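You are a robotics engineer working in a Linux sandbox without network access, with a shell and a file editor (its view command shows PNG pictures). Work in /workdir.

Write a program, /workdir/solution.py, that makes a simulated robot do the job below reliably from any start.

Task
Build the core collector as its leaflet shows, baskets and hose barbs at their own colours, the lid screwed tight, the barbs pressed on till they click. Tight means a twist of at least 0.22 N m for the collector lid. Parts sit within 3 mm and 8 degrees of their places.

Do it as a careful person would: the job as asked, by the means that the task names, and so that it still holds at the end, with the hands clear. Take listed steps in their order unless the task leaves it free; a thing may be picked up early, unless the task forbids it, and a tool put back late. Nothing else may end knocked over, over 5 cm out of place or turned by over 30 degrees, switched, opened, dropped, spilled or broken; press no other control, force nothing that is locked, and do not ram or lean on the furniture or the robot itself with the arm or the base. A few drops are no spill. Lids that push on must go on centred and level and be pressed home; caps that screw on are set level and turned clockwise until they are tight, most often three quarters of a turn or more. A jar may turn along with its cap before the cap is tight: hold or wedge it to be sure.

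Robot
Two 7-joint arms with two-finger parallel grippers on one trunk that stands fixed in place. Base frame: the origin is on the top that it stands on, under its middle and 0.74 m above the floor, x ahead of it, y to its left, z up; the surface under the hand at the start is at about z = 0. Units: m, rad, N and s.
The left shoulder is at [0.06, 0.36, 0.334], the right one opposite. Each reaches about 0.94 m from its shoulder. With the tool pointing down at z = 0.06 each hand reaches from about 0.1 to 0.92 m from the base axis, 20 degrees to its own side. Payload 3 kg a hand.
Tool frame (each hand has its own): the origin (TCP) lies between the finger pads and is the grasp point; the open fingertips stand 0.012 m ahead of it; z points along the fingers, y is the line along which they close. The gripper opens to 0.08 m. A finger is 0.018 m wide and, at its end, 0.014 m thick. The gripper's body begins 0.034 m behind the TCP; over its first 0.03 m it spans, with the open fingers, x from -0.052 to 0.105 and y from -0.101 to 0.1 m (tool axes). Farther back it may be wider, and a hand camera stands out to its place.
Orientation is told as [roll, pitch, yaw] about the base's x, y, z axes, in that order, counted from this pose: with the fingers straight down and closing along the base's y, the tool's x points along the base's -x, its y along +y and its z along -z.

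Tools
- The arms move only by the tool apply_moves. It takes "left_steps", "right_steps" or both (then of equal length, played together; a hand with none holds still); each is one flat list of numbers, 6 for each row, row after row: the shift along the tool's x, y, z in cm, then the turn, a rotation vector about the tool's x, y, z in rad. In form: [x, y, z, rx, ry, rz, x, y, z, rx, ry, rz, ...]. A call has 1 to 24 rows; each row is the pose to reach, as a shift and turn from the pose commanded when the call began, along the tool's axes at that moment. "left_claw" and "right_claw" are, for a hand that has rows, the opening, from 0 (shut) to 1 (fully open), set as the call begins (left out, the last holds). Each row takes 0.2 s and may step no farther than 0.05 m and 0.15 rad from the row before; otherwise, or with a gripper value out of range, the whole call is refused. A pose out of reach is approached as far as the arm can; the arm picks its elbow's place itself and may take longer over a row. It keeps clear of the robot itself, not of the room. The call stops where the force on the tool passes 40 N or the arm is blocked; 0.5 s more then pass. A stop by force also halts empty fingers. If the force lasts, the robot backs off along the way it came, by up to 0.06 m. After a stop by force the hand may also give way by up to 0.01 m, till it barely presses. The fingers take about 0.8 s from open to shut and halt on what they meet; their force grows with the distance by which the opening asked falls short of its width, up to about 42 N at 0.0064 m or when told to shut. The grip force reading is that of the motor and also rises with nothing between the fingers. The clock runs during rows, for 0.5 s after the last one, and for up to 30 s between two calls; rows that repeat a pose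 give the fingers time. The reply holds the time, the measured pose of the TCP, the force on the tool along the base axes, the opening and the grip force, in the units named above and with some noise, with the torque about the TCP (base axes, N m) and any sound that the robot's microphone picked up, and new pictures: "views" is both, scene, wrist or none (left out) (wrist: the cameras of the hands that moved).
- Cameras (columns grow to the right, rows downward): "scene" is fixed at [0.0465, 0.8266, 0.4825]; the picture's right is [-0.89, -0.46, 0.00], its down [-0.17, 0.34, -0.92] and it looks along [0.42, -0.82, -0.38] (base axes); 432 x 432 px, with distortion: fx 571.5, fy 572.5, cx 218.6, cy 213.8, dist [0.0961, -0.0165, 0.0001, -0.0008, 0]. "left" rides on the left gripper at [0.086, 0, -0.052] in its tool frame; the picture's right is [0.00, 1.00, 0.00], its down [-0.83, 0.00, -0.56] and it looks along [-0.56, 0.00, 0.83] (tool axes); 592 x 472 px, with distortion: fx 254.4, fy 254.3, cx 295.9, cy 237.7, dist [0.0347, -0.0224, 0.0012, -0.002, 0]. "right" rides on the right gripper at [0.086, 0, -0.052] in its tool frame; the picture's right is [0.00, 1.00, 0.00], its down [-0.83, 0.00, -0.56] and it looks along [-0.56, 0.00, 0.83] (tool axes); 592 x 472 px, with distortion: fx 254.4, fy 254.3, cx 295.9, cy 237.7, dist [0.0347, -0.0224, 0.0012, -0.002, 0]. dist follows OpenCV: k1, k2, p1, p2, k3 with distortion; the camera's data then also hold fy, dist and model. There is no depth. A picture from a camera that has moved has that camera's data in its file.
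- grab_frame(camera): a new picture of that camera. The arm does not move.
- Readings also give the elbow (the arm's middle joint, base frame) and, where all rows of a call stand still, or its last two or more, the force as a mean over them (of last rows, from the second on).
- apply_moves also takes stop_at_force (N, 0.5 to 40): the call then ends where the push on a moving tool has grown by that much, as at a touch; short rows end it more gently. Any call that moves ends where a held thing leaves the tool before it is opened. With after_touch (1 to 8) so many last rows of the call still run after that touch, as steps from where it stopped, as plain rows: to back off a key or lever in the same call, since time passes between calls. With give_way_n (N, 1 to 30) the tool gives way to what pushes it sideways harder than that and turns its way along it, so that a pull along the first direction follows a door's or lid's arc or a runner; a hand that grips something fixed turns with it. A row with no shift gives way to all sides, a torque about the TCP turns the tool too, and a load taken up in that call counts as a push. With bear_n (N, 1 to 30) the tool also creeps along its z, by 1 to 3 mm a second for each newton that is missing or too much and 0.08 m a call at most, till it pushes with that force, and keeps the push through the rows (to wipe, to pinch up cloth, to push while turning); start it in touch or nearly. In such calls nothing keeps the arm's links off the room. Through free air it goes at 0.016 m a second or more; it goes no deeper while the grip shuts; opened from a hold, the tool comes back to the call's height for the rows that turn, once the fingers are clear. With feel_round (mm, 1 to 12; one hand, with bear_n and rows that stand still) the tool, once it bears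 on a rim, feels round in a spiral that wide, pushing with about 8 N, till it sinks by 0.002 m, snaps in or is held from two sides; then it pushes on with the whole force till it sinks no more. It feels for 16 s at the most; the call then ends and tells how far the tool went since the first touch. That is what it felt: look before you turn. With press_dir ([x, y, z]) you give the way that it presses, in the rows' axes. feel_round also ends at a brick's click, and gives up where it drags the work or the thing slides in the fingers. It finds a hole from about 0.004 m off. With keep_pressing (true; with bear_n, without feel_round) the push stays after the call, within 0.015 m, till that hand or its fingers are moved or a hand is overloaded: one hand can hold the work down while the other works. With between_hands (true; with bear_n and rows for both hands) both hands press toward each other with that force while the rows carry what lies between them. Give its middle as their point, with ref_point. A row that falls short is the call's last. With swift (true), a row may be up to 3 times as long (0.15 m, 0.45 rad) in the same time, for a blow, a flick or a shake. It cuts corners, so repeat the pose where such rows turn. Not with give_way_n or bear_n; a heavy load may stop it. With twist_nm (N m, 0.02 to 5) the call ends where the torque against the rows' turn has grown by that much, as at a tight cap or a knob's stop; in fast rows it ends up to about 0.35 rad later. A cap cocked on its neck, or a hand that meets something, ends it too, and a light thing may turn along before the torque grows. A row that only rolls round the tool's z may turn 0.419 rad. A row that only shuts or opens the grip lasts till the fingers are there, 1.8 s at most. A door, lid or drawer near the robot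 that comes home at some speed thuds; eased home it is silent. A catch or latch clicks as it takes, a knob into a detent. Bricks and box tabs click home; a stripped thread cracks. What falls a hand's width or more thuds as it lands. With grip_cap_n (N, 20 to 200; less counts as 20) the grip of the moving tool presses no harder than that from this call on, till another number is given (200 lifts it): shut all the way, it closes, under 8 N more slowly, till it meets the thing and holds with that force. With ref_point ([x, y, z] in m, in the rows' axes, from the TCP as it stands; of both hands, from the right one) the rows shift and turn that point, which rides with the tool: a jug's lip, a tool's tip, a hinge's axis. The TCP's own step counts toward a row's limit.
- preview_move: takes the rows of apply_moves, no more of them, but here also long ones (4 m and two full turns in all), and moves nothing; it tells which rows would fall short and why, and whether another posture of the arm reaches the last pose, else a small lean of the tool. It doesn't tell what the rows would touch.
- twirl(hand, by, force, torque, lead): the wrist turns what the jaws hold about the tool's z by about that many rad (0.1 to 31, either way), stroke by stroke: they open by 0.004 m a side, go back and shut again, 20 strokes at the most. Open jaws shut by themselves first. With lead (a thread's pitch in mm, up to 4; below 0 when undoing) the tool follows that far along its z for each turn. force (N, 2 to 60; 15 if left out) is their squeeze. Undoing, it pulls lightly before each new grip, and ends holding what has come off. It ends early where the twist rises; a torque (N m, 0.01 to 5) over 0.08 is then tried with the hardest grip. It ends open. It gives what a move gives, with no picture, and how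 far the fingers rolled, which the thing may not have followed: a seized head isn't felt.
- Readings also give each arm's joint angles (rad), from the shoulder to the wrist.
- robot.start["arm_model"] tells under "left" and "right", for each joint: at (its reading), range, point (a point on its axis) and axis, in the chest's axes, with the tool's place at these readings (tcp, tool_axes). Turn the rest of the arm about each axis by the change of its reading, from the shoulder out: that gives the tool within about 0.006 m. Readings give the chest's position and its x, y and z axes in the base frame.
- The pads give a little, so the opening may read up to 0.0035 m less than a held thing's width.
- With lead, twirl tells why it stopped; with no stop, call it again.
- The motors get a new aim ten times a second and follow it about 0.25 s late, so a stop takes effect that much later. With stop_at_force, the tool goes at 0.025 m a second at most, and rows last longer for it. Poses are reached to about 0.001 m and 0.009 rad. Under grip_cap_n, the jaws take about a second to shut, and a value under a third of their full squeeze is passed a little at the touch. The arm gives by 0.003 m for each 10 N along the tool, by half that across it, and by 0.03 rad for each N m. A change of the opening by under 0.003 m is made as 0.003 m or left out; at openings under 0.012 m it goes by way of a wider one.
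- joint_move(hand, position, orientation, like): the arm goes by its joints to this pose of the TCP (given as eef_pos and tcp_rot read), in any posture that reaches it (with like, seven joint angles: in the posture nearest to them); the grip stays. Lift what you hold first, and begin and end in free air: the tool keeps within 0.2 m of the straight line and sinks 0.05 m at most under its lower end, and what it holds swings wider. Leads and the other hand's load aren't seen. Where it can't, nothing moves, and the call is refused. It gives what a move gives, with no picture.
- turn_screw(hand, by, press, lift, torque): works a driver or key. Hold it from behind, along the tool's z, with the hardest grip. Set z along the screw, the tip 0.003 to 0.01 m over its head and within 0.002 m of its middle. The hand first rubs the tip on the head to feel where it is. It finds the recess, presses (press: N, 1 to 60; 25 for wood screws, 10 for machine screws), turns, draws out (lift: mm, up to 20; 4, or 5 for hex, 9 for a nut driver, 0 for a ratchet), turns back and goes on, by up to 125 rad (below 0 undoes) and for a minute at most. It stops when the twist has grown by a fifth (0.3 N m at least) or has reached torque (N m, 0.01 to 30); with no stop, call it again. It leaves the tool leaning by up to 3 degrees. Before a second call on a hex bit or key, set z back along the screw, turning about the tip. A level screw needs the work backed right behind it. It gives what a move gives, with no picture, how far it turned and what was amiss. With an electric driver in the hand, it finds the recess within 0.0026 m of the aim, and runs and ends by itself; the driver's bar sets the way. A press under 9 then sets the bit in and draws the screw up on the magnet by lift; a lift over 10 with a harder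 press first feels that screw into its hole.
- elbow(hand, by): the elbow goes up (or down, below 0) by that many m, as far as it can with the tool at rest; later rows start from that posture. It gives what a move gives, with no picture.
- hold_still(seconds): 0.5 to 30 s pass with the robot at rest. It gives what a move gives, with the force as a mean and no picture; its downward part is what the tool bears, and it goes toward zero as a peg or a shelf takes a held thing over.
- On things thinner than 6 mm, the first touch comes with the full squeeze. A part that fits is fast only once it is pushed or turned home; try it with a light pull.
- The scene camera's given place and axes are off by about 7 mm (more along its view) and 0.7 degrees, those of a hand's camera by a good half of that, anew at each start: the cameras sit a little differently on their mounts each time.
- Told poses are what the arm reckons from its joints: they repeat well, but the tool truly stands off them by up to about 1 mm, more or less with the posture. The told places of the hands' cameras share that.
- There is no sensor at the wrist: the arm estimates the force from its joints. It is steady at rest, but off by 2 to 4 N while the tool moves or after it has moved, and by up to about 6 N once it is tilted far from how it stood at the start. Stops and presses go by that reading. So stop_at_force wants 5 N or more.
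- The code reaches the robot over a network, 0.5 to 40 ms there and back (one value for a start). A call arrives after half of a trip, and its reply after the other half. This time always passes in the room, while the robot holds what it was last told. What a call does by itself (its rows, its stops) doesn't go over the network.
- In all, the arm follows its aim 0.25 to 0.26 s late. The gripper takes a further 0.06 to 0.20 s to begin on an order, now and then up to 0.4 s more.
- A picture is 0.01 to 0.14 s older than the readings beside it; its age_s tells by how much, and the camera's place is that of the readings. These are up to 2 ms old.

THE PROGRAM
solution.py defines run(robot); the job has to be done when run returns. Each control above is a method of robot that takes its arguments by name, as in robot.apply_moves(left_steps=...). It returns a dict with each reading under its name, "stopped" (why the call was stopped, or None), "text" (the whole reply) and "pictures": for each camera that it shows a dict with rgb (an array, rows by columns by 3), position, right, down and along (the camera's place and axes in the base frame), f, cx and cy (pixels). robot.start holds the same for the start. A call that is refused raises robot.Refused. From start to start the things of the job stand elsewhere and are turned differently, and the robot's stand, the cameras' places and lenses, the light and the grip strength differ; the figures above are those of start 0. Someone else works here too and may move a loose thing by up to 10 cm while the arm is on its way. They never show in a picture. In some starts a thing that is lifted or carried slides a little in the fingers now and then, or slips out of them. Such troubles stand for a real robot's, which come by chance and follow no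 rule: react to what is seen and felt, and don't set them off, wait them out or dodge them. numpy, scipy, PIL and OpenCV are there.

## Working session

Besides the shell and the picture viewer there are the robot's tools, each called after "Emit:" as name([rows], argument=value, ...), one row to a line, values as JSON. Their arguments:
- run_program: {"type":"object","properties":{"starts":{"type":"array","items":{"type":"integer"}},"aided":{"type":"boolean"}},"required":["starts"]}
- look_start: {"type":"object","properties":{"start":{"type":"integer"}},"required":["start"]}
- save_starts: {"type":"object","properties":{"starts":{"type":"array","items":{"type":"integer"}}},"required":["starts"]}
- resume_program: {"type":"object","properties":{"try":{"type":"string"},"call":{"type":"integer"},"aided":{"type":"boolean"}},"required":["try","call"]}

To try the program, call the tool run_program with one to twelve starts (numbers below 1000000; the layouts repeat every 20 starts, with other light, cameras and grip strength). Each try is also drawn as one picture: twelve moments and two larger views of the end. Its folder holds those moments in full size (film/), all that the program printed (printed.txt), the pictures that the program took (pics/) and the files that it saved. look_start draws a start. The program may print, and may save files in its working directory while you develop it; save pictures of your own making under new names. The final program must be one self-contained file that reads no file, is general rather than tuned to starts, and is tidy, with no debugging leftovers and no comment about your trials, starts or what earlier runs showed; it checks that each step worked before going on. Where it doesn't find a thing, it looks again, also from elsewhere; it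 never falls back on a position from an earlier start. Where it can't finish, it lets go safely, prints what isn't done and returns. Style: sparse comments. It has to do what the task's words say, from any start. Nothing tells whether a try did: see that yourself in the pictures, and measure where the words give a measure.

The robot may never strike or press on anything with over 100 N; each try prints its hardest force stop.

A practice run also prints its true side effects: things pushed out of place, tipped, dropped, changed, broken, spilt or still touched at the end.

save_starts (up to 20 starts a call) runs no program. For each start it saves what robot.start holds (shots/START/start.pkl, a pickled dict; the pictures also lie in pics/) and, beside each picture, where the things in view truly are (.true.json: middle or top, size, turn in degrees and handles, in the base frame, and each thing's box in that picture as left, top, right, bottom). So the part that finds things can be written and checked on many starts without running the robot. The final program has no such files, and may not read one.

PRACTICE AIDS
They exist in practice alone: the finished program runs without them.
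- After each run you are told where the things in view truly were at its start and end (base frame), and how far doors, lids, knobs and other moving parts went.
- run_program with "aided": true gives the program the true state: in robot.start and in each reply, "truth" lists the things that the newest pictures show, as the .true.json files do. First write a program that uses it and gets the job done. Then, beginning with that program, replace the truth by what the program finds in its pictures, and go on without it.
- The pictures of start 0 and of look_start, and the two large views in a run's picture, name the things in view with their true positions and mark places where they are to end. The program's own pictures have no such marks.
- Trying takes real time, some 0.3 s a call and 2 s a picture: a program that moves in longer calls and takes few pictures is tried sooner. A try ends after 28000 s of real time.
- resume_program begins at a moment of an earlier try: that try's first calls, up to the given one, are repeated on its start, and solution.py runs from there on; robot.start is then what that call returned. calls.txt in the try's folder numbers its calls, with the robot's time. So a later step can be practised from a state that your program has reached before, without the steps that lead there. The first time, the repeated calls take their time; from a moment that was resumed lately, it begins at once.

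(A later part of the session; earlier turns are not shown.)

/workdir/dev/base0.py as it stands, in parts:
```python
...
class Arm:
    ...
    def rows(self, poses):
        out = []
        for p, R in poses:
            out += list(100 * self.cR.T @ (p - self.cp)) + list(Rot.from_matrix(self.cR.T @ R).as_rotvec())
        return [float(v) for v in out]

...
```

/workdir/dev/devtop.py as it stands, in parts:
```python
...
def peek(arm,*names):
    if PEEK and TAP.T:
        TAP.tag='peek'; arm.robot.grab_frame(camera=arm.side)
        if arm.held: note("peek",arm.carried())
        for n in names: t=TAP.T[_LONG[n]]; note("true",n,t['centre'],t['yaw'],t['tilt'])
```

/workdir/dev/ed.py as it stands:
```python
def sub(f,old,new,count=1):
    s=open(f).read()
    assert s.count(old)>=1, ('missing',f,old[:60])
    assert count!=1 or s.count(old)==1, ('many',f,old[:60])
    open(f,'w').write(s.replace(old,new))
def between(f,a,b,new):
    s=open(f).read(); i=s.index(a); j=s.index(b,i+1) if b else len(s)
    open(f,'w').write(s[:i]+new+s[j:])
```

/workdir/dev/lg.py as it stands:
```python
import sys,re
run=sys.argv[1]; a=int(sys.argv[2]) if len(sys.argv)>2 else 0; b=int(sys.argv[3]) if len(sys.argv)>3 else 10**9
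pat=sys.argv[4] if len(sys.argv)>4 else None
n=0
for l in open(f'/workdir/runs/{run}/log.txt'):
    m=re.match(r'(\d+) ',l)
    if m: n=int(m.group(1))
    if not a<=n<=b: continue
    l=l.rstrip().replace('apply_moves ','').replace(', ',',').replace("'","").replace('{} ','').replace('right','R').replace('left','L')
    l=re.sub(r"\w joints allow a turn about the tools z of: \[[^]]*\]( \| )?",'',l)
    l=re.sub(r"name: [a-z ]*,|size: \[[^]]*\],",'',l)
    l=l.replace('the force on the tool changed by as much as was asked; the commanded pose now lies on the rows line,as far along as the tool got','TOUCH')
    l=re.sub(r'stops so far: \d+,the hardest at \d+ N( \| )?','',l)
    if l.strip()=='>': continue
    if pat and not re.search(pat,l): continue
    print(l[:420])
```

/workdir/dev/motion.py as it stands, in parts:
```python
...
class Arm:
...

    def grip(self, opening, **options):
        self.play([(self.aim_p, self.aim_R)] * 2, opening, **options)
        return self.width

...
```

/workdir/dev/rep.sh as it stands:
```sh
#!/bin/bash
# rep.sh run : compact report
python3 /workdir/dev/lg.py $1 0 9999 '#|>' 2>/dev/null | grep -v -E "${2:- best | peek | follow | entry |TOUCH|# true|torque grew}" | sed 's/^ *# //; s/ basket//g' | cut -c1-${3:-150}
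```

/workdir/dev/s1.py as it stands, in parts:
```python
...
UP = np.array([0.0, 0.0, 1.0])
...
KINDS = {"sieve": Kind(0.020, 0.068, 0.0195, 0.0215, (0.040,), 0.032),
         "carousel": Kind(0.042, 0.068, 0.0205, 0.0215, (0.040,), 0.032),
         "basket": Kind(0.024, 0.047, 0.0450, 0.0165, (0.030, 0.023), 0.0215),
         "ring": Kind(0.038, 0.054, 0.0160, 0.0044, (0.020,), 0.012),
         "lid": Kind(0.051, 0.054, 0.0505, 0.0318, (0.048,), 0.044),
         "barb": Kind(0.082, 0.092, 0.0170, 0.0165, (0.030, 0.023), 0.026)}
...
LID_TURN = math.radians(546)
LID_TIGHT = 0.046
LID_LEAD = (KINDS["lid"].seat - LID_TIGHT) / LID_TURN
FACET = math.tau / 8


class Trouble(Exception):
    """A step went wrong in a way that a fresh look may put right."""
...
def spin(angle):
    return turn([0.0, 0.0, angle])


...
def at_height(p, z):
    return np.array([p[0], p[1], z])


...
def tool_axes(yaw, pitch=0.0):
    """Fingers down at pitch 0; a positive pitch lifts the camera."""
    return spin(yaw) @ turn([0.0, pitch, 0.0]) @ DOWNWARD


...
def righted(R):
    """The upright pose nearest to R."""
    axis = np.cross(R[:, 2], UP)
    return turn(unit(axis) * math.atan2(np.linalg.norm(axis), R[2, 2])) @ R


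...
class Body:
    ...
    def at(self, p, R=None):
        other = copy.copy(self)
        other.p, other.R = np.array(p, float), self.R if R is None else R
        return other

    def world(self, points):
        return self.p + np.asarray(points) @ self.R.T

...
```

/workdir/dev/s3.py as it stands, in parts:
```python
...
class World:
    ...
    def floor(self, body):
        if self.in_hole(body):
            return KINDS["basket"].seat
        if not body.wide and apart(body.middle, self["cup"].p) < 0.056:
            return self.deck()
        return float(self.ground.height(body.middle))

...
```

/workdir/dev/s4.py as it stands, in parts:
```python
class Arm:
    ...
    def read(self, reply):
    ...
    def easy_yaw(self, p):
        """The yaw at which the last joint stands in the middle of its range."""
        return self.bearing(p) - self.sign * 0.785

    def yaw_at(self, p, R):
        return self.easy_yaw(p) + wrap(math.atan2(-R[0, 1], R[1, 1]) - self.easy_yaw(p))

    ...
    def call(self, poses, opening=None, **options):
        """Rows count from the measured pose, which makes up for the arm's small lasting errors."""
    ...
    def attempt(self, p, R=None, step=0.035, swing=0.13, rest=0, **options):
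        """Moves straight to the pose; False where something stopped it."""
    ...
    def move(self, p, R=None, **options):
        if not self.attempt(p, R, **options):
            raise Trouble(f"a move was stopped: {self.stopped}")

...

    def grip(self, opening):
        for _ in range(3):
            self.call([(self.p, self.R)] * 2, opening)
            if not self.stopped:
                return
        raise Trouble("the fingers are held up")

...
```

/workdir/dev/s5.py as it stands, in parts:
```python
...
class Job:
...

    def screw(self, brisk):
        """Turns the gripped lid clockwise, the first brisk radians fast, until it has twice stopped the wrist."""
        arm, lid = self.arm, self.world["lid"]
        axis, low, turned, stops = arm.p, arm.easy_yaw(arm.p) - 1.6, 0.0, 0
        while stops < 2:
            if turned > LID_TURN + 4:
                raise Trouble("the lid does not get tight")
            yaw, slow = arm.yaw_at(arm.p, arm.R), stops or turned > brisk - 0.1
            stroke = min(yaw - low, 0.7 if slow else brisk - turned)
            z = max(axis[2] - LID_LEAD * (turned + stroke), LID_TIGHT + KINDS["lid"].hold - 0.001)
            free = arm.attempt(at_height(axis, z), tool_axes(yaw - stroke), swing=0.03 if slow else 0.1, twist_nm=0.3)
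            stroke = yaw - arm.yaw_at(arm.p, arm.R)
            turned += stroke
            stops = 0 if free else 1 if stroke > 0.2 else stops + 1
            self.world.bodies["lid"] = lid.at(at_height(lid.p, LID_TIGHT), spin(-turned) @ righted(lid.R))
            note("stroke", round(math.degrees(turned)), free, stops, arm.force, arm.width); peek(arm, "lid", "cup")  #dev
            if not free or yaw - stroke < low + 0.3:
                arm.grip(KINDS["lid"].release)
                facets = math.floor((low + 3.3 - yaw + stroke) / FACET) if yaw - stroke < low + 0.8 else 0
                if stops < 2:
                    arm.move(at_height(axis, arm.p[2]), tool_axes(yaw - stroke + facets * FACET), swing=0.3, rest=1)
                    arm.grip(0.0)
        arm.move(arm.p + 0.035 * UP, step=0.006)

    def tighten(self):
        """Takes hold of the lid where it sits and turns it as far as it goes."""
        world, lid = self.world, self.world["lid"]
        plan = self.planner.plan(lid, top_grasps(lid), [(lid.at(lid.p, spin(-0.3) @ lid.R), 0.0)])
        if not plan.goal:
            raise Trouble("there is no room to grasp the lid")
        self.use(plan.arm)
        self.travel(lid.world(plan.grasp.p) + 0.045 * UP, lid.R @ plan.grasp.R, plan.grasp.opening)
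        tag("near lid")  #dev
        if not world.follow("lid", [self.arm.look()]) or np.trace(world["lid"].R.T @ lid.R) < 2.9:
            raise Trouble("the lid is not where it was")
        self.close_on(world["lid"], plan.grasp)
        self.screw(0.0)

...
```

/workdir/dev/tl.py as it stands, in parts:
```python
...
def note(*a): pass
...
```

```bash
cd /workdir/dev; python3 - <<'E'
from ed import *
between('s5.py','    def screw(','    def tighten(','''    def screw(self, loosely):
        """Runs the lid down by that angle with the jaws just spanning its knob, then grips it and turns on
        until it has twice stopped the wrist."""
        arm, lid = self.arm, self.world["lid"]
        axis, low, turned, stops = arm.p, arm.easy_yaw(arm.p) - 1.6, 0.0, 0
        while stops < 2:
            if turned > LID_TURN + 4:
                raise Trouble("the lid does not get tight")
            yaw, firm = arm.yaw_at(arm.p, arm.R), turned > loosely - 0.1
            if yaw < low + 0.8:
                yaw += FACET * math.floor((low + 3.3 - yaw) / FACET)
            p = at_height(axis, max(axis[2] - LID_LEAD * turned, LID_TIGHT + KINDS["lid"].hold))
            arm.grip(KINDS["lid"].release)
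            for _ in range(2):
                arm.move(p, tool_axes(yaw), swing=0.25)
            arm.grip(0.0 if firm else KNOB_SPAN, grip_cap_n=28)
            stroke = 0.7 if firm else min(yaw - low, loosely - turned)
            free = arm.attempt(arm.p, spin(-stroke) @ arm.R, swing=0.03 if firm else 0.13, twist_nm=0.3)
            stroke = yaw - arm.yaw_at(arm.p, arm.R)
            turned += stroke
            stops = 0 if free else 1 if stroke > 0.2 else stops + 1
            loosely = loosely if stops < 2 or firm else 0.0
            stops *= firm
            self.world.bodies["lid"] = lid.at(at_height(lid.p, LID_TIGHT), spin(-turned) @ righted(lid.R))
            note("stroke", round(math.degrees(turned)), free, stops, arm.force, arm.width); peek(arm, "lid", "cup")  #dev
        arm.grip(KINDS["lid"].release, grip_cap_n=200)
        arm.move(arm.p + 0.035 * UP, step=0.006)

''')
sub('s5.py','''            stops = 0 if free else 1 if stroke > 0.2 else stops + 1
            loosely = loosely if stops < 2 or firm else 0.0
            stops *= firm
''','''            stops = 0 if free or not firm else 1 if stroke > 0.2 else stops + 1
            if not free and stroke < 0.2:
                loosely = 0.0
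''')
sub('s1.py','FACET = math.tau / 8','FACET = math.tau / 8\nKNOB_SPAN = 0.0325')
sub('s4.py','''    def grip(self, opening):
        for _ in range(3):
            self.call([(self.p, self.R)] * 2, opening)''','''    def grip(self, opening, **options):
        for _ in range(3):
            self.call([(self.p, self.R)] * 2, opening, **options)''')
E
./rep.sh 019_start2 | sed -n '/plan green(/,/plan ring/p'; for r in 13 16 19; do echo "== $r"; ./rep.sh 019_start$r ' peek | follow | entry |TOUCH|# true|torque grew' | sed -n '/plan blue barb/,/TROUBLE blue barb it is seen/p' | head -40; done
```

```text
plan green(390.1,60.5,8.0 t0 |e 0.1,0.5,0.0 T0) R 3.0 [0.0,0.0,45.0] 0.03 goal [270.6,36.3,24.0]
hold green(271.6,36.0,86.3 t0 |e 0.6,0.0,0.3 T0) fit green(272.0,37.1,85.7 t1 |e 0.8,0.6,-0.3 T0) [0.91,0.94] 1.7 [-1.1,0.2,0.6]
hold green(270.4,36.2,56.7 t0 |e 0.4,0.2,-0.3 T0) fit green(268.5,35.6,57.4 t2 |e -0.9,0.0,0.4 T0) [0.86,0.88] 2.8 [1.5,1.3,-0.7]
sunk green(270.6,36.1,23.9 t0 |e -0.4,0.1,-0.1 T0) [-1.1,-0.2,4.1]
sits yellow(301.9,18.8,24.1 t0 |e -0.2,-0.2,0.1 T0) [0.1,0.5,0.1] 1.0 0.38
sits orange(301.0,-17.1,23.7 t2 |e -0.3,0.8,-0.3 T0) [-0.4,0.6,-0.3] 1.0 0.34
sits red(270.9,-35.3,23.6 t0 |e -0.1,0.6,-0.4 T0) [-0.2,0.7,-0.4] 1.0 0.39
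sits purple(241.0,-17.5,24.0 t1 |e 0.5,0.2,0.0 T0) [0.8,0.6,0.0] 0.98 0.34
sits blue(239.9,19.2,24.2 t2 |e 0.7,0.5,0.2 T0) [0.3,0.9,0.2] 0.96 0.4
sits green(269.7,31.3,24.3 t7 |e 0.2,-2.1,0.1 T0) [-0.2,-2.0,0.1] 0.9 0.39
TROUBLE green it does not sit R
sits yellow(300.8,18.4,24.0 t2 |e -0.6,-0.4,-0.0 T0) [-0.3,0.5,-0.0] 1.0 0.38
sits orange(302.1,-17.2,23.6 t0 |e 0.1,0.7,-0.4 T0) [0.1,0.6,-0.4] 1.0 0.32
sits red(270.7,-35.5,23.7 t0 |e -0.3,0.4,-0.3 T0) [-0.3,0.6,-0.3] 1.0 0.38
sits purple(241.0,-17.3,24.0 t2 |e 0.4,0.3,-0.0 T0) [0.7,0.8,-0.0] 0.95 0.34
sits blue(233.9,22.2,24.3 t9 |e -2.2,2.0,-0.0 T0) [-2.6,2.5,-0.0] 0.88 0.43
sits green(268.8,31.7,24.1 t7 |e -0.2,-1.9,-0.0 T0) [-0.6,-1.7,-0.0] 0.86 0.38
TROUBLE green it does not sit R
plan green(267.8,36.3,23.7 t4 |e -0.8,0.2,-0.3 T0) R 9.2 [0.0,0.0,45.0] 0.023 goal [269.7,36.2,24.0]
hold green(270.3,36.8,85.1 t0 |e 1.3,0.8,0.1 T4) fit green(268.7,36.4,84.5 t2 |e 0.3,0.2,-0.5 T4) [0.92,0.92] 3.4 [1.1,1.2,0.7]
hold green(270.9,36.6,57.4 t0 |e 0.9,0.6,0.4 T4) fit green(269.3,36.0,57.0 t1 |e -0.2,-0.3,-0.0 T4) [0.76,0.73] 3.3 [1.4,1.1,0.4]
sunk green(270.1,36.3,25.0 t0 |e 1.1,0.3,1.0 T4) [-0.7,0.6,5.7]
sits yellow(301.6,18.0,23.6 t1 |e 0.6,-0.4,-0.4 T0) [0.6,-0.5,-0.4] 0.98 0.39
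sits orange(303.6,-17.8,23.5 t2 |e 0.7,-0.7,-0.5 T0) [0.4,-0.8,-0.5] 1.0 0.3
sits red(270.8,-36.0,23.7 t1 |e 0.2,0.0,-0.3 T0) [-0.6,0.0,-0.3] 1.0 0.39
sits purple(240.9,-18.3,23.3 t2 |e 0.3,0.2,-0.7 T0) [0.3,0.4,-0.7] 0.92 0.29
sits green(269.1,32.2,23.7 t4 |e 0.9,-1.1,-0.4 T0) [-0.3,-2.0,-0.4] 0.98 0.39
plan blue(241.5,16.2,23.8 t4 |e 1.3,0.1,-0.2 T0) R 7.0 [0.0,0.0,45.0] 0.023 goal [238.7,16.8,24.0]
hold blue(238.7,17.0,86.0 t0 |e 0.5,0.0,-1.0 T3) fit blue(236.8,17.7,86.8 t1 |e -0.9,0.4,-0.2 T3) [1.0,1.0] 4.0 [-1.9,-0.6,-0.8]
hold blue(238.1,16.5,57.1 t0 |e 0.2,-0.5,-0.9 T3) fit blue(236.3,17.1,57.7 t2 |e -1.3,-0.3,-0.3 T3) [0.98,0.98] 3.7 [-1.9,-0.6,-0.6]
sunk blue(238.9,16.5,41.4 t0 |e 0.8,-0.5,-1.6 T2) [-0.9,-0.3,-0.7]
sunk blue(239.2,15.6,23.4 t0 |e 0.2,-0.5,-1.6 T3) [-1.1,1.3,-0.2]
sits yellow(299.8,19.8,23.6 t1 |e 0.0,-0.1,-0.4 T0) [-0.2,-0.2,-0.4] 1.0 0.32
sits orange(302.3,-15.6,23.4 t1 |e 0.3,0.1,-0.6 T0) [-0.2,-0.1,-0.6] 1.0 0.4
sits red(272.2,-35.0,23.4 t1 |e -0.0,0.5,-0.6 T0) [-0.4,0.2,-0.6] 1.0 0.34
sits purple(240.6,-18.8,23.5 t1 |e 0.3,-0.2,-0.5 T0) [0.1,0.6,-0.5] 0.94 0.37
sits green(263.9,38.2,24.1 t7 |e -1.7,0.9,-0.1 T0) [-1.7,0.9,-0.1] 0.94 0.39
sits blue(236.7,15.4,23.6 t2 |e -0.8,-0.2,-0.4 T0) [-0.7,-0.4,-0.4] 0.98 0.38
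plan green(263.9,38.2,24.1 t7 |e -1.7,0.9,-0.1 T0) R 6.8 [0.0,0.0,45.0] 0.023 goal [267.9,36.1,24.0]
hold green(267.8,35.7,86.0 t0 |e -0.1,-0.4,-0.0 T2) fit green(268.3,38.2,85.3 t3 |e 0.1,1.0,-0.8 T2) [0.86,0.88] 3.6 [-1.9,-1.7,0.7]
hold green(268.6,36.0,57.0 t0 |e -0.4,-1.0,-0.0 T2) fit green(269.3,37.5,57.0 t2 |e 0.2,-0.2,-0.0 T2) [1.0,1.0] 2.9 [-1.0,-1.3,-0.0]
sunk green(267.8,35.2,24.0 t0 |e -0.1,-0.7,-0.0 T1) [-0.2,2.1,3.5]
sits yellow(299.8,19.7,24.4 t1 |e -0.0,-0.3,0.4 T0) [-0.4,0.1,0.4] 1.0 0.39
sits orange(302.1,-16.2,24.1 t0 |e 0.0,-0.2,0.1 T0) [-0.4,0.2,0.1] 1.0 0.35
sits red(270.3,-35.2,24.0 t2 |e -0.8,0.4,-0.1 T0) [-1.1,0.5,-0.1] 1.0 0.38
sits purple(242.0,-19.2,24.2 t2 |e 1.1,0.6,0.2 T0) [0.9,0.5,0.2] 0.98 0.37
sits blue(237.5,15.6,24.2 t1 |e -0.4,-0.2,0.2 T0) [-0.5,-0.3,0.2] 0.9 0.39
sits green(270.3,35.9,24.0 t2 |e 0.5,0.1,-0.0 T0) [1.2,0.3,-0.0] 0.87 0.41
plan ring(265.5,-204.6,8.0 t0 |e 0.5,0.4,0.0 T0) L 2.9 [31.1,-53.9,16.0] 0.02 goal [270.3,-0.2,55.0]
== 13
plan blue barb(453.6,-98.2,16.6 t90 |e 2.3,-0.1,0.6 T90) L 2.2 [-4.7,0.0,9.0] 0.03 goal [347.5,110.8,16.6]
best blue barb(450.8,-98.5,16.6 t90 |e -0.4,-0.5,0.6 T90) 0.89
plan blue barb(348.1,110.5,16.6 t90 |e -0.4,-0.3,-0.4 T90) L 1.1 [-7.2,0.0,14.2] 0.03 goal [360.0,100.0,9.9]
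best blue barb(348.8,109.9,15.6 t77 |e 0.0,-0.7,2.2 T90) 0.9
plan blue barb(348.8,109.9,15.6 t77 |e 0.0,-0.7,2.2 T90) L 1.1 [-7.2,0.0,14.2] 0.03 goal [360.0,100.0,9.9]
best blue barb(349.5,110.6,16.6 t90 |e 0.4,-0.8,-0.4 T90) 0.89
plan blue barb(349.5,110.6,16.6 t90 |e 0.4,-0.8,-0.4 T90) L 1.2 [-7.2,0.0,14.2] 0.03 goal [360.0,100.0,9.9]
best blue barb(348.6,110.1,16.6 t77 |e -0.3,-0.4,3.4 T90) 0.9
plan blue barb(348.6,110.1,16.6 t77 |e -0.3,-0.4,3.4 T90) L 1.1 [-7.2,0.0,14.2] 0.03 goal [360.0,100.0,9.9]
best blue barb(348.8,109.7,16.6 t90 |e 0.6,-0.8,-0.4 T90) 0.87
TROUBLE blue barb it is seen somewhere else each time
plan blue barb(348.9,109.4,16.6 t90 |e 0.3,-1.4,-0.4 T90) L 3.2 [-7.2,0.0,14.2] 0.03 goal [360.0,100.0,9.9]
best blue barb(349.0,111.3,16.6 t90 |e 0.0,0.1,-0.4 T90) 0.83
plan blue barb(357.0,97.7,8.0 t0 |e -2.0,-2.3,-0.5 T0) L 1.6 [0.0,0.0,17.0] 0.03 goal [264.1,-145.4,82.0]
best blue barb(359.2,99.7,8.0 t0 |e 0.2,-0.3,-0.5 T0) 0.94
hold blue barb(264.0,-144.6,112.3 t0 |e -0.0,-0.6,-0.2 T0) fit blue barb(264.0,-143.8,112.1 t0 |e -0.1,0.2,-0.4 T0) [0.76,0.74] 2.2 [0.8,0.0,0.2]
hold blue barb(263.8,-146.1,102.1 t0 |e -0.2,-0.1,-0.4 T0) fit blue barb(263.6,-145.3,102.7 t5 |e -0.4,2.0,0.1 T0) [0.81,0.88] 3.6 [0.7,-0.2,-0.6]
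sunk blue barb(264.9,-145.7,83.3 t0 |e -0.1,0.2,-0.2 T0) [-1.6,2.0,5.7]
touch [-0.0,-0.3,1.6] [-1.0,-0.6,2.0]
pressed [0.3,0.1,1.5] [-1.0,-0.5,3.1] False
pressed [0.3,-0.4,1.5] [-1.3,0.0,5.2] False
pressed [0.3,-0.2,1.4] [-1.3,-0.5,8.2] False
pressed [0.3,-0.4,1.4] [-0.9,-0.2,10.2] False
pressed [0.3,-0.5,1.3] [-0.8,-0.2,12.6] False
pressed [0.4,-0.7,1.2] [-1.7,0.5,15.0] False
pressed [0.5,-1.2,1.0] [-1.6,0.3,16.8] False
      > heard: snap
pressed [0.3,-1.2,0.4] [-2.4,1.4,16.9] True
sits blue barb(263.7,-146.1,82.3 t2 |e -0.8,-0.7,-0.2 T0) [-0.0,-0.1,0.3] 0.95 0.31
stroke 1 False 1 [-0.9,1.1,-0.3] 0.031
stroke 1 False 2 [0.0,-1.0,0.0] 0.031
== 16
plan blue barb(438.9,73.6,16.6 t90 |e -1.7,-0.2,0.6 T90) R 3.7 [-4.7,0.0,9.0] 0.023 goal [345.6,198.1,16.6]
best blue barb(440.1,73.8,16.6 t90 |e -0.3,-0.1,0.6 T90) 0.93
plan blue barb(345.2,197.9,16.6 t90 |e 0.5,-1.3,-0.4 T89) L 2.3 [-7.2,0.0,14.2] 0.03 goal [360.0,220.0,9.9]
best blue barb(344.7,198.2,14.4 t76 |e -0.3,-0.6,1.4 T89) 0.93
plan blue barb(344.7,198.2,14.4 t76 |e -0.3,-0.6,1.4 T89) L 1.2 [-7.2,0.0,14.2] 0.03 goal [360.0,220.0,9.9]
best blue barb(344.1,199.2,16.6 t90 |e -0.8,-0.3,-0.4 T89) 0.88
plan blue barb(344.1,199.2,16.6 t90 |e -0.8,-0.3,-0.4 T89) L 1.3 [-7.2,0.0,14.2] 0.03 goal [360.0,220.0,9.9]
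best blue barb(344.6,198.1,13.6 t76 |e -0.5,-0.8,0.6 T89) 0.91
plan blue barb(344.6,198.1,13.6 t76 |e -0.5,-0.8,0.6 T89) L 1.2 [-7.2,0.0,14.2] 0.03 goal [360.0,220.0,9.9]
best blue barb(344.5,198.9,16.6 t90 |e -0.4,-0.5,-0.4 T89) 0.88
TROUBLE blue barb it is seen somewhere else each time
plan blue barb(344.0,199.4,16.6 t90 |e -0.8,0.2,-0.4 T89) L 3.3 [-7.2,0.0,14.2] 0.03 goal [360.0,220.0,9.9]
best blue barb(344.6,198.6,15.4 t77 |e -0.5,-0.6,2.0 T89) 0.9
plan blue barb(344.6,198.6,15.4 t77 |e -0.5,-0.6,2.0 T89) L 3.2 [-7.2,0.0,14.2] 0.03 goal [360.0,220.0,9.9]
best blue barb(344.7,198.9,16.6 t90 |e -0.1,-0.5,-0.4 T89) 0.89
plan blue barb(344.7,198.9,16.6 t90 |e -0.1,-0.5,-0.4 T89) L 3.3 [-7.2,0.0,14.2] 0.03 goal [360.0,220.0,9.9]
best blue barb(344.0,199.8,16.6 t90 |e -0.9,0.2,-0.4 T89) 0.82
plan blue barb(357.7,217.6,8.0 t0 |e -2.3,-2.4,-0.5 T0) R 2.3 [0.0,0.0,17.0] 0.03 goal [268.5,-45.8,82.0]
best blue barb(360.5,220.0,8.0 t0 |e 0.5,0.0,-0.5 T0) 0.96
hold blue barb(267.9,-44.8,111.9 t0 |e -0.1,0.2,-0.6 T0) fit blue barb(267.9,-45.4,111.7 t1 |e -0.4,-0.3,-0.8 T0) [0.86,0.81] 2.0 [0.6,0.0,0.2]
hold blue barb(268.8,-45.5,102.3 t0 |e -0.1,-0.6,-0.2 T0) fit blue barb(269.0,-45.4,102.0 t1 |e -0.2,-0.6,-0.5 T0) [0.92,0.95] 1.8 [-0.1,-0.1,0.3]
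sunk blue barb(269.5,-45.2,83.2 t0 |e 0.5,-0.3,-0.3 T0) [-4.4,-1.9,2.5]
touch [0.6,0.5,1.8] [-3.0,-0.4,0.9]
pressed [0.5,0.2,1.8] [-3.3,-0.8,3.3] False
pressed [0.2,0.4,1.7] [-3.0,-1.5,6.8] False
pressed [1.1,0.8,1.3] [-5.6,-1.6,11.6] False
pressed [1.1,1.7,1.4] [-4.2,-2.6,14.9] False
pressed [1.1,1.7,1.2] [-3.9,-2.3,18.1] False
      > heard: snap
pressed [0.7,1.5,0.3] [-5.5,-4.5,22.3] True
sits blue barb(269.2,-46.0,81.9 t1 |e 0.2,0.2,-0.6 T0) [0.3,-0.1,-0.1] 0.88 0.29
stroke 1 False 1 [-1.4,0.7,0.6] 0.031
stroke 1 False 2 [-1.2,-0.6,1.1] 0.031
== 19
plan blue barb(480.9,43.1,16.6 t90 |e 0.5,-0.2,0.6 T90) R 2.3 [-4.7,0.0,9.0] 0.03 goal [345.6,198.1,16.6]
best blue barb(480.9,43.4,16.6 t90 |e 0.6,0.8,0.6 T90) 0.83
      > stopped in row 4 (R hand): the held thing L the tool; the commanded pose is now the measured one
TROUBLE blue barb the part has slipped out
best blue barb(333.3,173.1,16.6 t90 |e 1.0,0.6,-0.4 T87) 0.81
plan blue barb(333.3,173.1,16.6 t90 |e 1.0,0.6,-0.4 T87) R 1.1 [-4.7,0.0,9.0] 0.03 goal [315.4,227.6,16.6]
best blue barb(332.8,173.8,16.6 t90 |e 0.2,0.8,-0.4 T87) 0.91
plan blue barb(315.9,227.2,16.6 t90 |e -0.4,1.7,-0.4 T88) L 2.2 [-7.2,0.0,14.2] 0.03 goal [360.0,220.0,9.9]
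best blue barb(316.3,225.0,16.6 t90 |e 0.1,-0.3,-0.4 T88) 0.86
      > stopped in row 4 (L hand): the held thing L the tool; the commanded pose is now the measured one
TROUBLE blue barb the part has slipped out
best blue barb(362.8,228.0,16.6 t90 |e -0.4,0.5,-0.4 T89) 0.9
plan blue barb(362.8,228.0,16.6 t90 |e -0.4,0.5,-0.4 T89) R 2.0 [-4.7,0.0,9.0] 0.03 goal [315.4,227.6,16.6]
best blue barb(362.7,228.0,16.6 t90 |e -0.3,0.3,-0.4 T89) 0.86
plan blue barb(315.8,227.8,16.6 t90 |e -0.5,0.3,-0.4 T90) R 3.7 [-7.2,0.0,14.2] 0.03 goal [360.0,220.0,9.9]
best blue barb(317.0,227.4,15.3 t75 |e 0.3,0.4,2.6 T90) 0.87
plan blue barb(317.0,227.4,15.3 t75 |e 0.3,0.4,2.6 T90) R 3.5 [-7.2,0.0,14.2] 0.03 goal [360.0,220.0,9.9]
best blue barb(316.9,228.5,16.6 t90 |e 0.4,0.5,-0.4 T90) 0.86
plan blue barb(316.9,228.5,16.6 t90 |e 0.4,0.5,-0.4 T90) R 3.9 [-7.2,0.0,14.2] 0.03 goal [360.0,220.0,9.9]
best blue barb(316.8,227.8,17.5 t76 |e 0.1,0.5,4.6 T90) 0.9
plan blue barb(316.8,227.8,17.5 t76 |e 0.1,0.5,4.6 T90) R 3.7 [-7.2,0.0,14.2] 0.03 goal [360.0,220.0,9.9]
best blue barb(315.7,228.1,16.6 t90 |e -0.5,0.8,-0.4 T90) 0.83
TROUBLE blue barb it is seen somewhere else each time
plan blue barb(316.7,227.4,16.6 t90 |e 0.6,0.3,-0.4 T90) L 3.2 [-7.2,0.0,14.2] 0.03 goal [360.0,220.0,9.9]
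best blue barb(316.2,227.5,23.0 t94 |e -0.2,-0.1,4.7 T90) 0.91
plan blue barb(357.5,217.4,8.0 t0 |e 2.5,1.4,-0.5 T0) R 2.3 [0.0,0.0,17.0] 0.03 goal [246.4,-38.6,82.0]
best blue barb(354.7,216.8,8.0 t0 |e -0.3,0.8,-0.5 T0) 0.83
hold blue barb(245.9,-38.3,112.0 t0 |e -0.0,1.7,-0.5 T1) fit blue barb(246.0,-38.1,111.7 t3 |e -0.1,1.1,-0.9 T1) [0.74,0.8] 3.6 [-0.2,-0.1,0.3]
hold blue barb(247.6,-38.1,101.9 t1 |e 0.4,1.0,-0.6 T1) fit blue barb(247.2,-38.2,101.8 t1 |e 0.1,0.5,-0.7 T1) [0.74,0.8] 1.6 [0.1,0.3,0.1]
sunk blue barb(247.4,-37.4,82.8 t0 |e 0.4,1.6,-0.7 T0) [-2.6,-3.1,9.2]
touch [0.7,0.4,1.8] [-1.2,-0.3,0.6]
pressed [0.7,0.6,1.7] [-1.7,-0.2,3.7] False
pressed [0.3,0.6,1.7] [-0.3,-0.2,6.3] False
pressed [0.8,1.0,1.5] [-1.3,0.6,10.8] False
      > heard: snap
pressed [0.4,0.7,0.6] [-1.9,-0.3,8.9] True
sits blue barb(247.0,-38.2,82.2 t2 |e 0.3,0.4,-0.3 T0) [-0.4,0.1,0.2] 0.9 0.23
stroke 1 False 1 [-1.9,1.4,1.3] 0.031
stroke 2 False 2 [-1.4,0.1,1.1] 0.031
```

```bash
cd /workdir/dev; python3 - <<'E'
import glob,re
for d in sorted(glob.glob('/workdir/runs/019_*')):
    L=open(d+'/log.txt').read().split('\n')
    for i,l in enumerate(L):
        if 'TROUBLE' in l and ('slipped' in l or 'did not close' in l):
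            print('==',d[-7:],l.strip())
            calls=[x for x in L[max(0,i-16):i] if re.match(r'\d+ t',x)][-4:]
            for c in calls:
                m=re.match(r'(\d+) t(\S+) apply_moves (\w+) rows(\d+) (\{.*?\}) p\[(.*?)\] r\[(.*?)\].* w(\S+) g(\S+)',c)
                print('  ',m.group(1),m.group(2),m.group(3)[0],m.group(4),m.group(5)[:22],[round(float(v)*1e3) for v in m.group(6).split(',')],m.group(7),m.group(8),m.group(9))
            print('   ',re.sub(r'.*\] \|','',L[i-1])[:80])
E
```

```text
== _start1 # TROUBLE ring the part has slipped out
   325 424.9 l 13 {'stop_at_force': 8} [296, -259, 34] -0.002, -0.002, -2.62 0.0204 0.1
   326 426.6 l 6 {'stop_at_force': 7.0} [297, -259, 24] 0.0, -0.002, -2.618 0.0204 0.0
   327 427.7 l 2 {'left_claw': 0.0} [296, -259, 24] 0.0, -0.004, -2.62 0.0046 36.6
   328 429.7 l 6 {'stop_at_force': 12} [297, -258, 54] -0.002, -0.004, -2.618 0.0 26.8
     stopped in row 6 (left hand): the held thing left the tool; the commanded pose 
== start12 # TROUBLE ring the part has slipped out
   308 441.2 l 6 {'stop_at_force': 7.0} [296, -150, 24] -0.002, 0.003, -0.525 0.0195 0.0
   309 442.5 l 2 {'left_claw': 0.0} [296, -150, 24] -0.002, 0.002, -0.527 0.0045 36.6
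   310 444.2 l 6 {'stop_at_force': 12} [297, -151, 54] -0.002, 0.003, -0.525 0.0045 37.1
   311 445.6 l 4 {} [296, -150, 130] -0.004, 0.002, -0.527 0.0 28.8
     stopped in row 4 (left hand): the held thing left the tool; the commanded pose 
== start12 # TROUBLE ring the part has slipped out
   329 477.2 l 5 {'stop_at_force': 7.0} [311, -250, 24] 0.0, 0.0, -2.094 0.02 0.1
   330 478.3 l 2 {'left_claw': 0.0} [311, -250, 24] 0.0, 0.0, -2.092 0.0043 37.1
   331 480.0 l 6 {'stop_at_force': 12} [310, -250, 54] 0.0, 0.0, -2.094 0.0043 36.9
   332 481.2 l 4 {} [316, -248, 129] 0.002, 0.0, -2.094 0.0 29.1
     stopped in row 4 (left hand): the held thing left the tool; the commanded pose 
== start16 # TROUBLE carousel the part has slipped out
   69 119.3 r 2 {'right_claw': 0.0} [437, 208, 29] 0.005, 0.004, 2.532 0.0209 36.9
   70 121.0 r 6 {'stop_at_force': 12} [437, 208, 59] 0.005, 0.004, 2.534 0.0209 37.6
   71 122.3 r 4 {} [436, 207, 130] 0.007, 0.003, 2.534 0.0209 37.1
   72 123.5 r 16 {} [405, 160, 130] -0.002, -0.003, 2.012 0.0 26.3
     heard: thud | stopped in row 5 (right hand): the held thing left the tool; the 
== start16 # TROUBLE red basket the part has slipped out
   181 275.5 r 6 {'stop_at_force': 7.0} [390, -20, 53] 0.0, -0.005, 1.316 0.03 0.0
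   182 276.8 r 2 {'right_claw': 0.0} [390, -20, 53] 0.0, -0.005, 1.316 0.0157 36.8
   183 278.5 r 6 {'stop_at_force': 12} [391, -20, 83] 0.0, -0.005, 1.316 0.0157 37.4
   184 279.9 r 3 {} [390, -20, 131] 0.0, -0.005, 1.316 0.0 29.2
     stopped in row 3 (right hand): the held thing left the tool; the commanded pose
== start16 # TROUBLE ring the fingers did not close on it
   322 458.5 l 1 {} [312, -206, 92] 0.0, -0.009, -2.094 0.0188 0.1
   323 462.0 l 15 {'stop_at_force': 8} [312, -205, 34] 0.003, 0.0, -2.094 0.0188 0.1
   324 463.6 l 5 {'stop_at_force': 7.0} [312, -206, 24] -0.003, 0.005, -2.094 0.0188 0.0
   325 464.7 l 2 {'left_claw': 0.0} [312, -206, 24] -0.003, 0.005, -2.094 0.0 29.0
          > left joints allow a turn about the tool's z of: [2.443, -1.047]
== start19 # TROUBLE carousel the part has slipped out
   68 117.9 r 12 {'stop_at_force': 8} [428, 237, 39] -0.005, 0.0, 1.843 0.0403 0.1
   69 119.6 r 6 {'stop_at_force': 7.0} [429, 237, 28] 0.002, 0.002, 1.843 0.0403 0.0
   70 120.9 r 2 {'right_claw': 0.0} [429, 237, 28] 0.002, 0.002, 1.834 0.0214 31.2
   71 122.8 r 6 {'stop_at_force': 12} [429, 237, 58] 0.002, 0.002, 1.834 0.0 23.0
     stopped in row 6 (right hand): the held thing left the tool; the commanded pose
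== start19 # TROUBLE blue barb the part has slipped out
   438 634.3 r 6 {'stop_at_force': 12} [472, 44, 52] 0.003, 0.0, -0.145 0.0159 31.6
   439 635.6 r 4 {} [473, 44, 130] 0.003, 0.0, -0.145 0.0159 30.5
   440 640.6 r 22 {} [353, 194, 130] 0.002, -0.002, 2.62 0.0156 30.3
   441 641.9 r 4 {} [353, 194, 61] 0.005, -0.004, 2.627 0.0 24.3
     stopped in row 4 (right hand): the held thing left the tool; the commanded pose
== start19 # TROUBLE blue barb the part has slipped out
   483 721.4 l 2 {} [352, 207, 130] 0.007, 0.906, -0.462 0.0159 30.7
   484 726.8 l 24 {} [362, 222, 129] 0.009, -0.396, -2.277 0.0159 30.9
   485 727.9 l 2 {} [363, 223, 130] 0.006, -0.443, -2.353 0.0159 30.7
   486 729.4 l 4 {} [363, 223, 66] 0.004, -0.447, -2.363 0.0 24.5
     stopped in row 4 (left hand): the held thing left the tool; the commanded pose 
== _start4 # TROUBLE green barb the part has slipped out
   381 553.0 r 6 {'stop_at_force': 12} [449, -6, 51] 0.0, 0.0, 2.445 0.0159 31.9
   382 555.1 r 4 {} [450, -5, 130] 0.002, -0.003, 2.445 0.0159 32.1
   383 557.2 r 7 {} [356, 191, 130] -0.003, -0.002, 2.627 0.0159 33.0
   384 558.4 r 4 {} [357, 191, 60] 0.0, -0.002, 2.627 0.0 24.3
     stopped in row 4 (right hand): the held thing left the tool; the commanded pose
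== _start4 # TROUBLE green barb the fingers did not close on it
   420 630.3 r 1 {} [361, 220, 85] 0.002, 0.0, 1.574 0.0299 0.0
   421 633.4 r 13 {'stop_at_force': 8} [361, 218, 35] -0.007, 0.0, 1.575 0.0299 0.0
   422 635.1 r 6 {'stop_at_force': 7.0} [361, 219, 25] 0.0, 0.002, 1.568 0.0299 0.0
   423 636.2 r 2 {'right_claw': 0.0} [361, 219, 25] 0.0, 0.002, 1.568 0.0 24.8
          > right joints allow a turn about the tool's z of: [2.967, -3.665]
== _start9 # TROUBLE carousel the part has slipped out
   90 132.6 r 12 {'stop_at_force': 8} [408, 309, 39] 0.003, 0.0, 2.981 0.04 0.1
   91 134.3 r 6 {'stop_at_force': 7.0} [408, 309, 28] 0.003, 0.0, 2.983 0.04 0.0
   92 135.6 r 2 {'right_claw': 0.0} [408, 308, 28] -0.005, 0.002, 2.983 0.021 39.0
   93 137.1 r 6 {'stop_at_force': 12} [407, 309, 57] -0.005, 0.002, 2.983 0.0 29.9
     stopped in row 6 (right hand): the held thing left the tool; the commanded pose
```

```bash
cd /workdir/dev; X=' peek | follow | entry |TOUCH|# true|torque grew'; ./rep.sh 019_start16 "$X" | sed -n '/TROUBLE red/,/plan purple/p' | grep -v -E "best (lid|ring|purple|blue|green)" ; ./rep.sh 019_start16 "$X" | sed -n '/plan ring/,/sits ring/p' | grep -v -E "best (lid|purple|blue|green)"; echo; ./rep.sh 019_start4 "$X" | sed -n '/TROUBLE green barb the part/,/sunk green barb/p' | grep -v "blue barb"; echo; ./rep.sh 019_start12 "$X" | head -30
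```

```text
TROUBLE red the part has slipped out
best red(389.2,-19.5,8.0 t0 |e -0.8,0.5,0.0 T0) 0.91
plan red(389.2,-19.5,8.0 t0 |e -0.8,0.5,0.0 T0) L 2.1 [0.0,0.0,45.0] 0.03 goal [269.7,-35.7,24.0]
best red(389.3,-19.7,8.0 t0 |e -0.7,0.3,0.0 T0) 0.95
hold red(270.8,-36.0,85.1 t0 |e -0.3,0.1,0.1 T0) fit red(271.0,-35.5,85.7 t0 |e -0.2,0.4,0.7 T0) [1.0,0.98] 1.1 [0.5,0.1,-0.6]
hold red(270.2,-34.9,57.9 t0 |e 0.1,0.2,-0.1 T0) fit red(270.0,-35.5,57.9 t1 |e 0.1,-0.2,-0.1 T0) [0.98,0.98] 0.9 [-0.6,0.0,0.0]
sunk red(270.0,-35.7,24.0 t0 |e -0.9,0.3,0.0 T0) [0.9,2.0,3.8]
sits yellow(300.3,18.8,24.0 t1 |e -0.5,-0.3,0.0 T0) [0.2,-0.1,0.0] 1.0 0.36
sits orange(300.4,-17.2,24.1 t0 |e -0.7,-0.1,0.1 T0) [-0.2,0.0,0.1] 1.0 0.39
sits red(270.4,-36.3,24.1 t1 |e -0.8,0.1,0.1 T0) [0.8,-0.6,0.1] 1.0 0.38
plan purple(389.3,20.1,8.0 t0 |e -0.7,0.1,0.0 T0) L 2.1 [0.0,0.0,45.0] 0.03 goal [238.2,-17.4,24.0]
plan ring(257.7,-175.0,8.0 t0 |e -0.3,-0.0,0.0 T0) L 1.7 [53.9,-31.1,16.0] 0.02 goal [269.4,0.6,55.0]
best ring(257.9,-174.7,8.0 t0 |e -0.1,0.3,0.0 T0) 0.99
TROUBLE ring the fingers did not close on it
best ring(282.5,-208.9,8.0 t0 |e 0.5,-0.9,0.0 T0) 0.87
plan ring(282.5,-208.9,8.0 t0 |e 0.5,-0.9,0.0 T0) L 1.5 [31.1,53.9,16.0] 0.02 goal [268.9,-0.3,55.0]
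best ring(282.7,-207.8,8.0 t0 |e 0.7,0.2,0.0 T0) 0.96
hold ring(307.8,-22.7,85.6 t0 |e -1.2,0.3,-0.4 T0) fit ring(308.9,-22.9,85.4 t0 |e -0.1,0.1,-0.6 T0) [0.91,0.9] 2.7 [-1.1,0.5,0.2]
hold ring(270.4,1.2,63.7 t0 |e 0.4,0.2,-0.3 T0) fit ring(270.4,1.2,63.7 t0 |e 0.4,0.2,-0.3 T0) [0.98,0.98] 0.1 [0.0,0.0,-0.0]
sunk ring(270.4,0.3,50.1 t0 |e 0.4,0.3,0.1 T0) [-0.5,0.6,2.5]
sits ring(270.2,0.8,38.0 t0 |e 0.2,0.7,-0.0 T0) [0.3,0.4,-0.0] 0.97 0.5

TROUBLE green barb the part has slipped out
best green barb(342.9,195.7,16.6 t90 |e -1.5,-0.7,-0.4 T87) 0.93
plan green barb(342.9,195.7,16.6 t90 |e -1.5,-0.7,-0.4 T87) L 1.6 [-7.2,0.0,14.2] 0.03 goal [360.0,220.0,9.9]
best green barb(344.1,196.7,16.6 t90 |e -0.6,-0.3,-0.4 T87) 0.84
plan green barb(357.6,217.2,8.0 t0 |e -2.4,-2.8,-0.5 T0) R 2.2 [0.0,0.0,17.0] 0.03 goal [297.0,38.5,82.0]
best green barb(360.8,219.1,8.0 t0 |e 29.8,43.1,-0.5 T0) 0.66
TROUBLE green barb the fingers did not close on it
best green barb(331.0,175.4,8.0 t0 |e 0.0,-0.6,-0.5 T0) 0.96
plan green barb(331.0,175.4,8.0 t0 |e 0.0,-0.6,-0.5 T0) R 1.2 [0.0,0.0,17.0] 0.03 goal [297.1,38.5,82.0]
best green barb(332.1,175.4,8.0 t0 |e 1.1,-0.6,-0.5 T0) 0.98
hold green barb(297.1,39.2,112.6 t0 |e 0.1,-0.8,-0.9 T0) fit green barb(296.7,39.3,113.3 t1 |e -0.4,-0.9,-0.2 T0) [0.79,0.82] 1.5 [0.4,0.2,-0.7]
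hold green barb(297.4,38.6,101.9 t0 |e -0.6,-0.4,-0.6 T0) fit green barb(296.9,38.7,102.4 t0 |e -1.0,-0.3,-0.1 T0) [0.8,0.79] 1.6 [0.5,0.2,-0.5]
sunk green barb(298.1,38.8,82.9 t0 |e 0.0,-0.2,-0.6 T2) [-1.0,-3.4,4.0]

calib L cup(274.2,0.1,8.0 t0 |e 4.2,0.1,0.0 T0 Y0) [0.4,-2.3,0.8,3.4,19.8,1.9] 0.329
calib L cup(278.8,-4.4,8.0 t0 |e 8.8,-4.4,0.0 T0 Y0) [-0.1,1.4,-4.0,-6.6,1.6,-0.4] 0.263
calib L cup(274.4,0.4,8.0 t0 |e 4.4,0.4,0.0 T0 Y0) [0.4,-1.7,1.7,3.5,19.3,-2.4] 0.341
calib L cup(279.5,-5.6,8.0 t0 |e 9.5,-5.6,0.0 T0 Y0) [0.3,-4.5,1.8,-21.4,-7.5,8.3] 0.294
calib L cup(270.1,0.5,8.0 t0 |e 0.1,0.5,0.0 T0 Y0) [-1.2,2.1,4.9,-7.2,4.2,1.7] 0.847
calib L cup(272.6,-0.8,8.0 t0 |e 2.6,-0.8,0.0 T0 Y0) [-2.7,-1.3,5.3,-13.2,23.0,-30.1] 0.614
calib L cup(278.2,-1.7,8.0 t0 |e 8.2,-1.7,0.0 T0 Y0) [7.1,-2.0,-4.4,-6.0,21.1,4.7] 0.253
calib L cup(277.9,-0.6,8.0 t0 |e 7.9,-0.6,0.0 T0 Y0) [1.5,-3.9,-8.6,2.9,-17.6,11.0] 0.269
calib L cup(280.7,-6.7,8.0 t0 |e 10.7,-6.7,0.0 T0 Y0) [-3.4,-5.6,9.8,-0.8,-13.6,-2.0] 0.249
calib L cup(273.2,0.1,8.0 t0 |e 3.2,0.1,0.0 T0 Y0) [1.0,4.1,4.6,-4.1,-0.5,5.9] 0.476
calib L cup(273.3,-0.2,8.0 t0 |e 3.3,-0.2,0.0 T0 Y0) [0.6,4.2,4.3,-1.1,0.8,6.7] 0.487
calib L cup(277.2,-3.8,8.0 t0 |e 7.2,-3.8,0.0 T0 Y0) [-10.1,-1.6,-1.8,19.7,13.5,-17.2] 0.275
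calib L cup(270.1,0.5,8.0 t0 |e 0.1,0.5,0.0 T0 Y0) [-1.5,1.7,4.8,-5.5,6.4,2.0] 0.817
calib L cup(279.9,-4.3,8.0 t0 |e 9.9,-4.3,0.0 T0 Y0) [-8.8,-7.8,-0.5,7.8,10.9,1.2] 0.25
calib L cup(276.7,-0.1,8.0 t0 |e 6.7,-0.1,0.0 T0 Y0) [-6.6,6.7,6.3,0.5,7.3,8.3] 0.316
calib L cup(278.5,-3.7,8.0 t0 |e 8.5,-3.7,0.0 T0 Y0) [4.3,-0.3,-9.7,2.8,2.5,15.0] 0.279
calib L cup(281.4,0.7,8.0 t0 |e 11.4,0.7,0.0 T0 Y0) [8.4,1.6,8.7,-12.8,9.9,10.1] 0.254
calib L cup(280.6,-3.1,8.0 t0 |e 10.6,-3.1,0.0 T0 Y0) [4.7,-5.6,1.4,1.1,-10.0,5.4] 0.238
calib L cup(277.2,-0.9,8.0 t0 |e 7.2,-0.9,0.0 T0 Y0) [8.1,2.0,3.8,-28.1,29.4,-8.1] 0.37
calib L cup(277.7,-2.2,8.0 t0 |e 7.7,-2.2,0.0 T0 Y0) [-8.2,-4.0,-6.0,11.1,-3.4,-24.0] 0.255
calib L cup(280.3,-7.4,8.0 t0 |e 10.3,-7.4,0.0 T0 Y0) [-10.6,-7.3,4.6,-1.9,0.8,10.2] 0.405
calib L cup(278.2,-2.9,8.0 t0 |e 8.2,-2.9,0.0 T0 Y0) [-8.3,5.9,0.8,-1.3,9.7,-10.4] 0.397
calib L cup(272.6,0.4,8.0 t0 |e 2.6,0.4,0.0 T0 Y0) [-0.6,5.3,5.6,-17.1,-0.9,4.5] 0.639
calib L cup(278.4,-1.2,8.0 t0 |e 8.4,-1.2,0.0 T0 Y0) [7.4,-4.4,-12.2,-3.4,-3.0,4.4] 0.283
calib L cup(281.3,-4.8,8.0 t0 |e 11.3,-4.8,0.0 T0 Y0) [3.9,-5.9,11.0,-3.4,-14.8,0.7] 0.236
calib L cup(276.5,-0.4,8.0 t0 |e 6.5,-0.4,0.0 T0 Y0) [5.5,1.8,1.5,-12.0,29.7,-7.4] 0.372
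calib L cup(280.2,-1.5,8.0 t0 |e 10.2,-1.5,0.0 T0 Y0) [6.6,6.8,4.3,0.1,6.6,-0.7] 0.39
TROUBLE first look the views of the cup do not agree
calib L cup(270.0,0.5,8.0 t0 |e -0.0,0.5,0.0 T0 Y0) [-2.3,2.0,4.5,-0.3,5.0,2.1] 0.998
calib R cup(269.8,-0.1,8.0 t0 |e -0.2,-0.1,0.0 T0 Y0) [-4.0,2.8,6.2,4.3,-4.3,-4.1] 0.439
```

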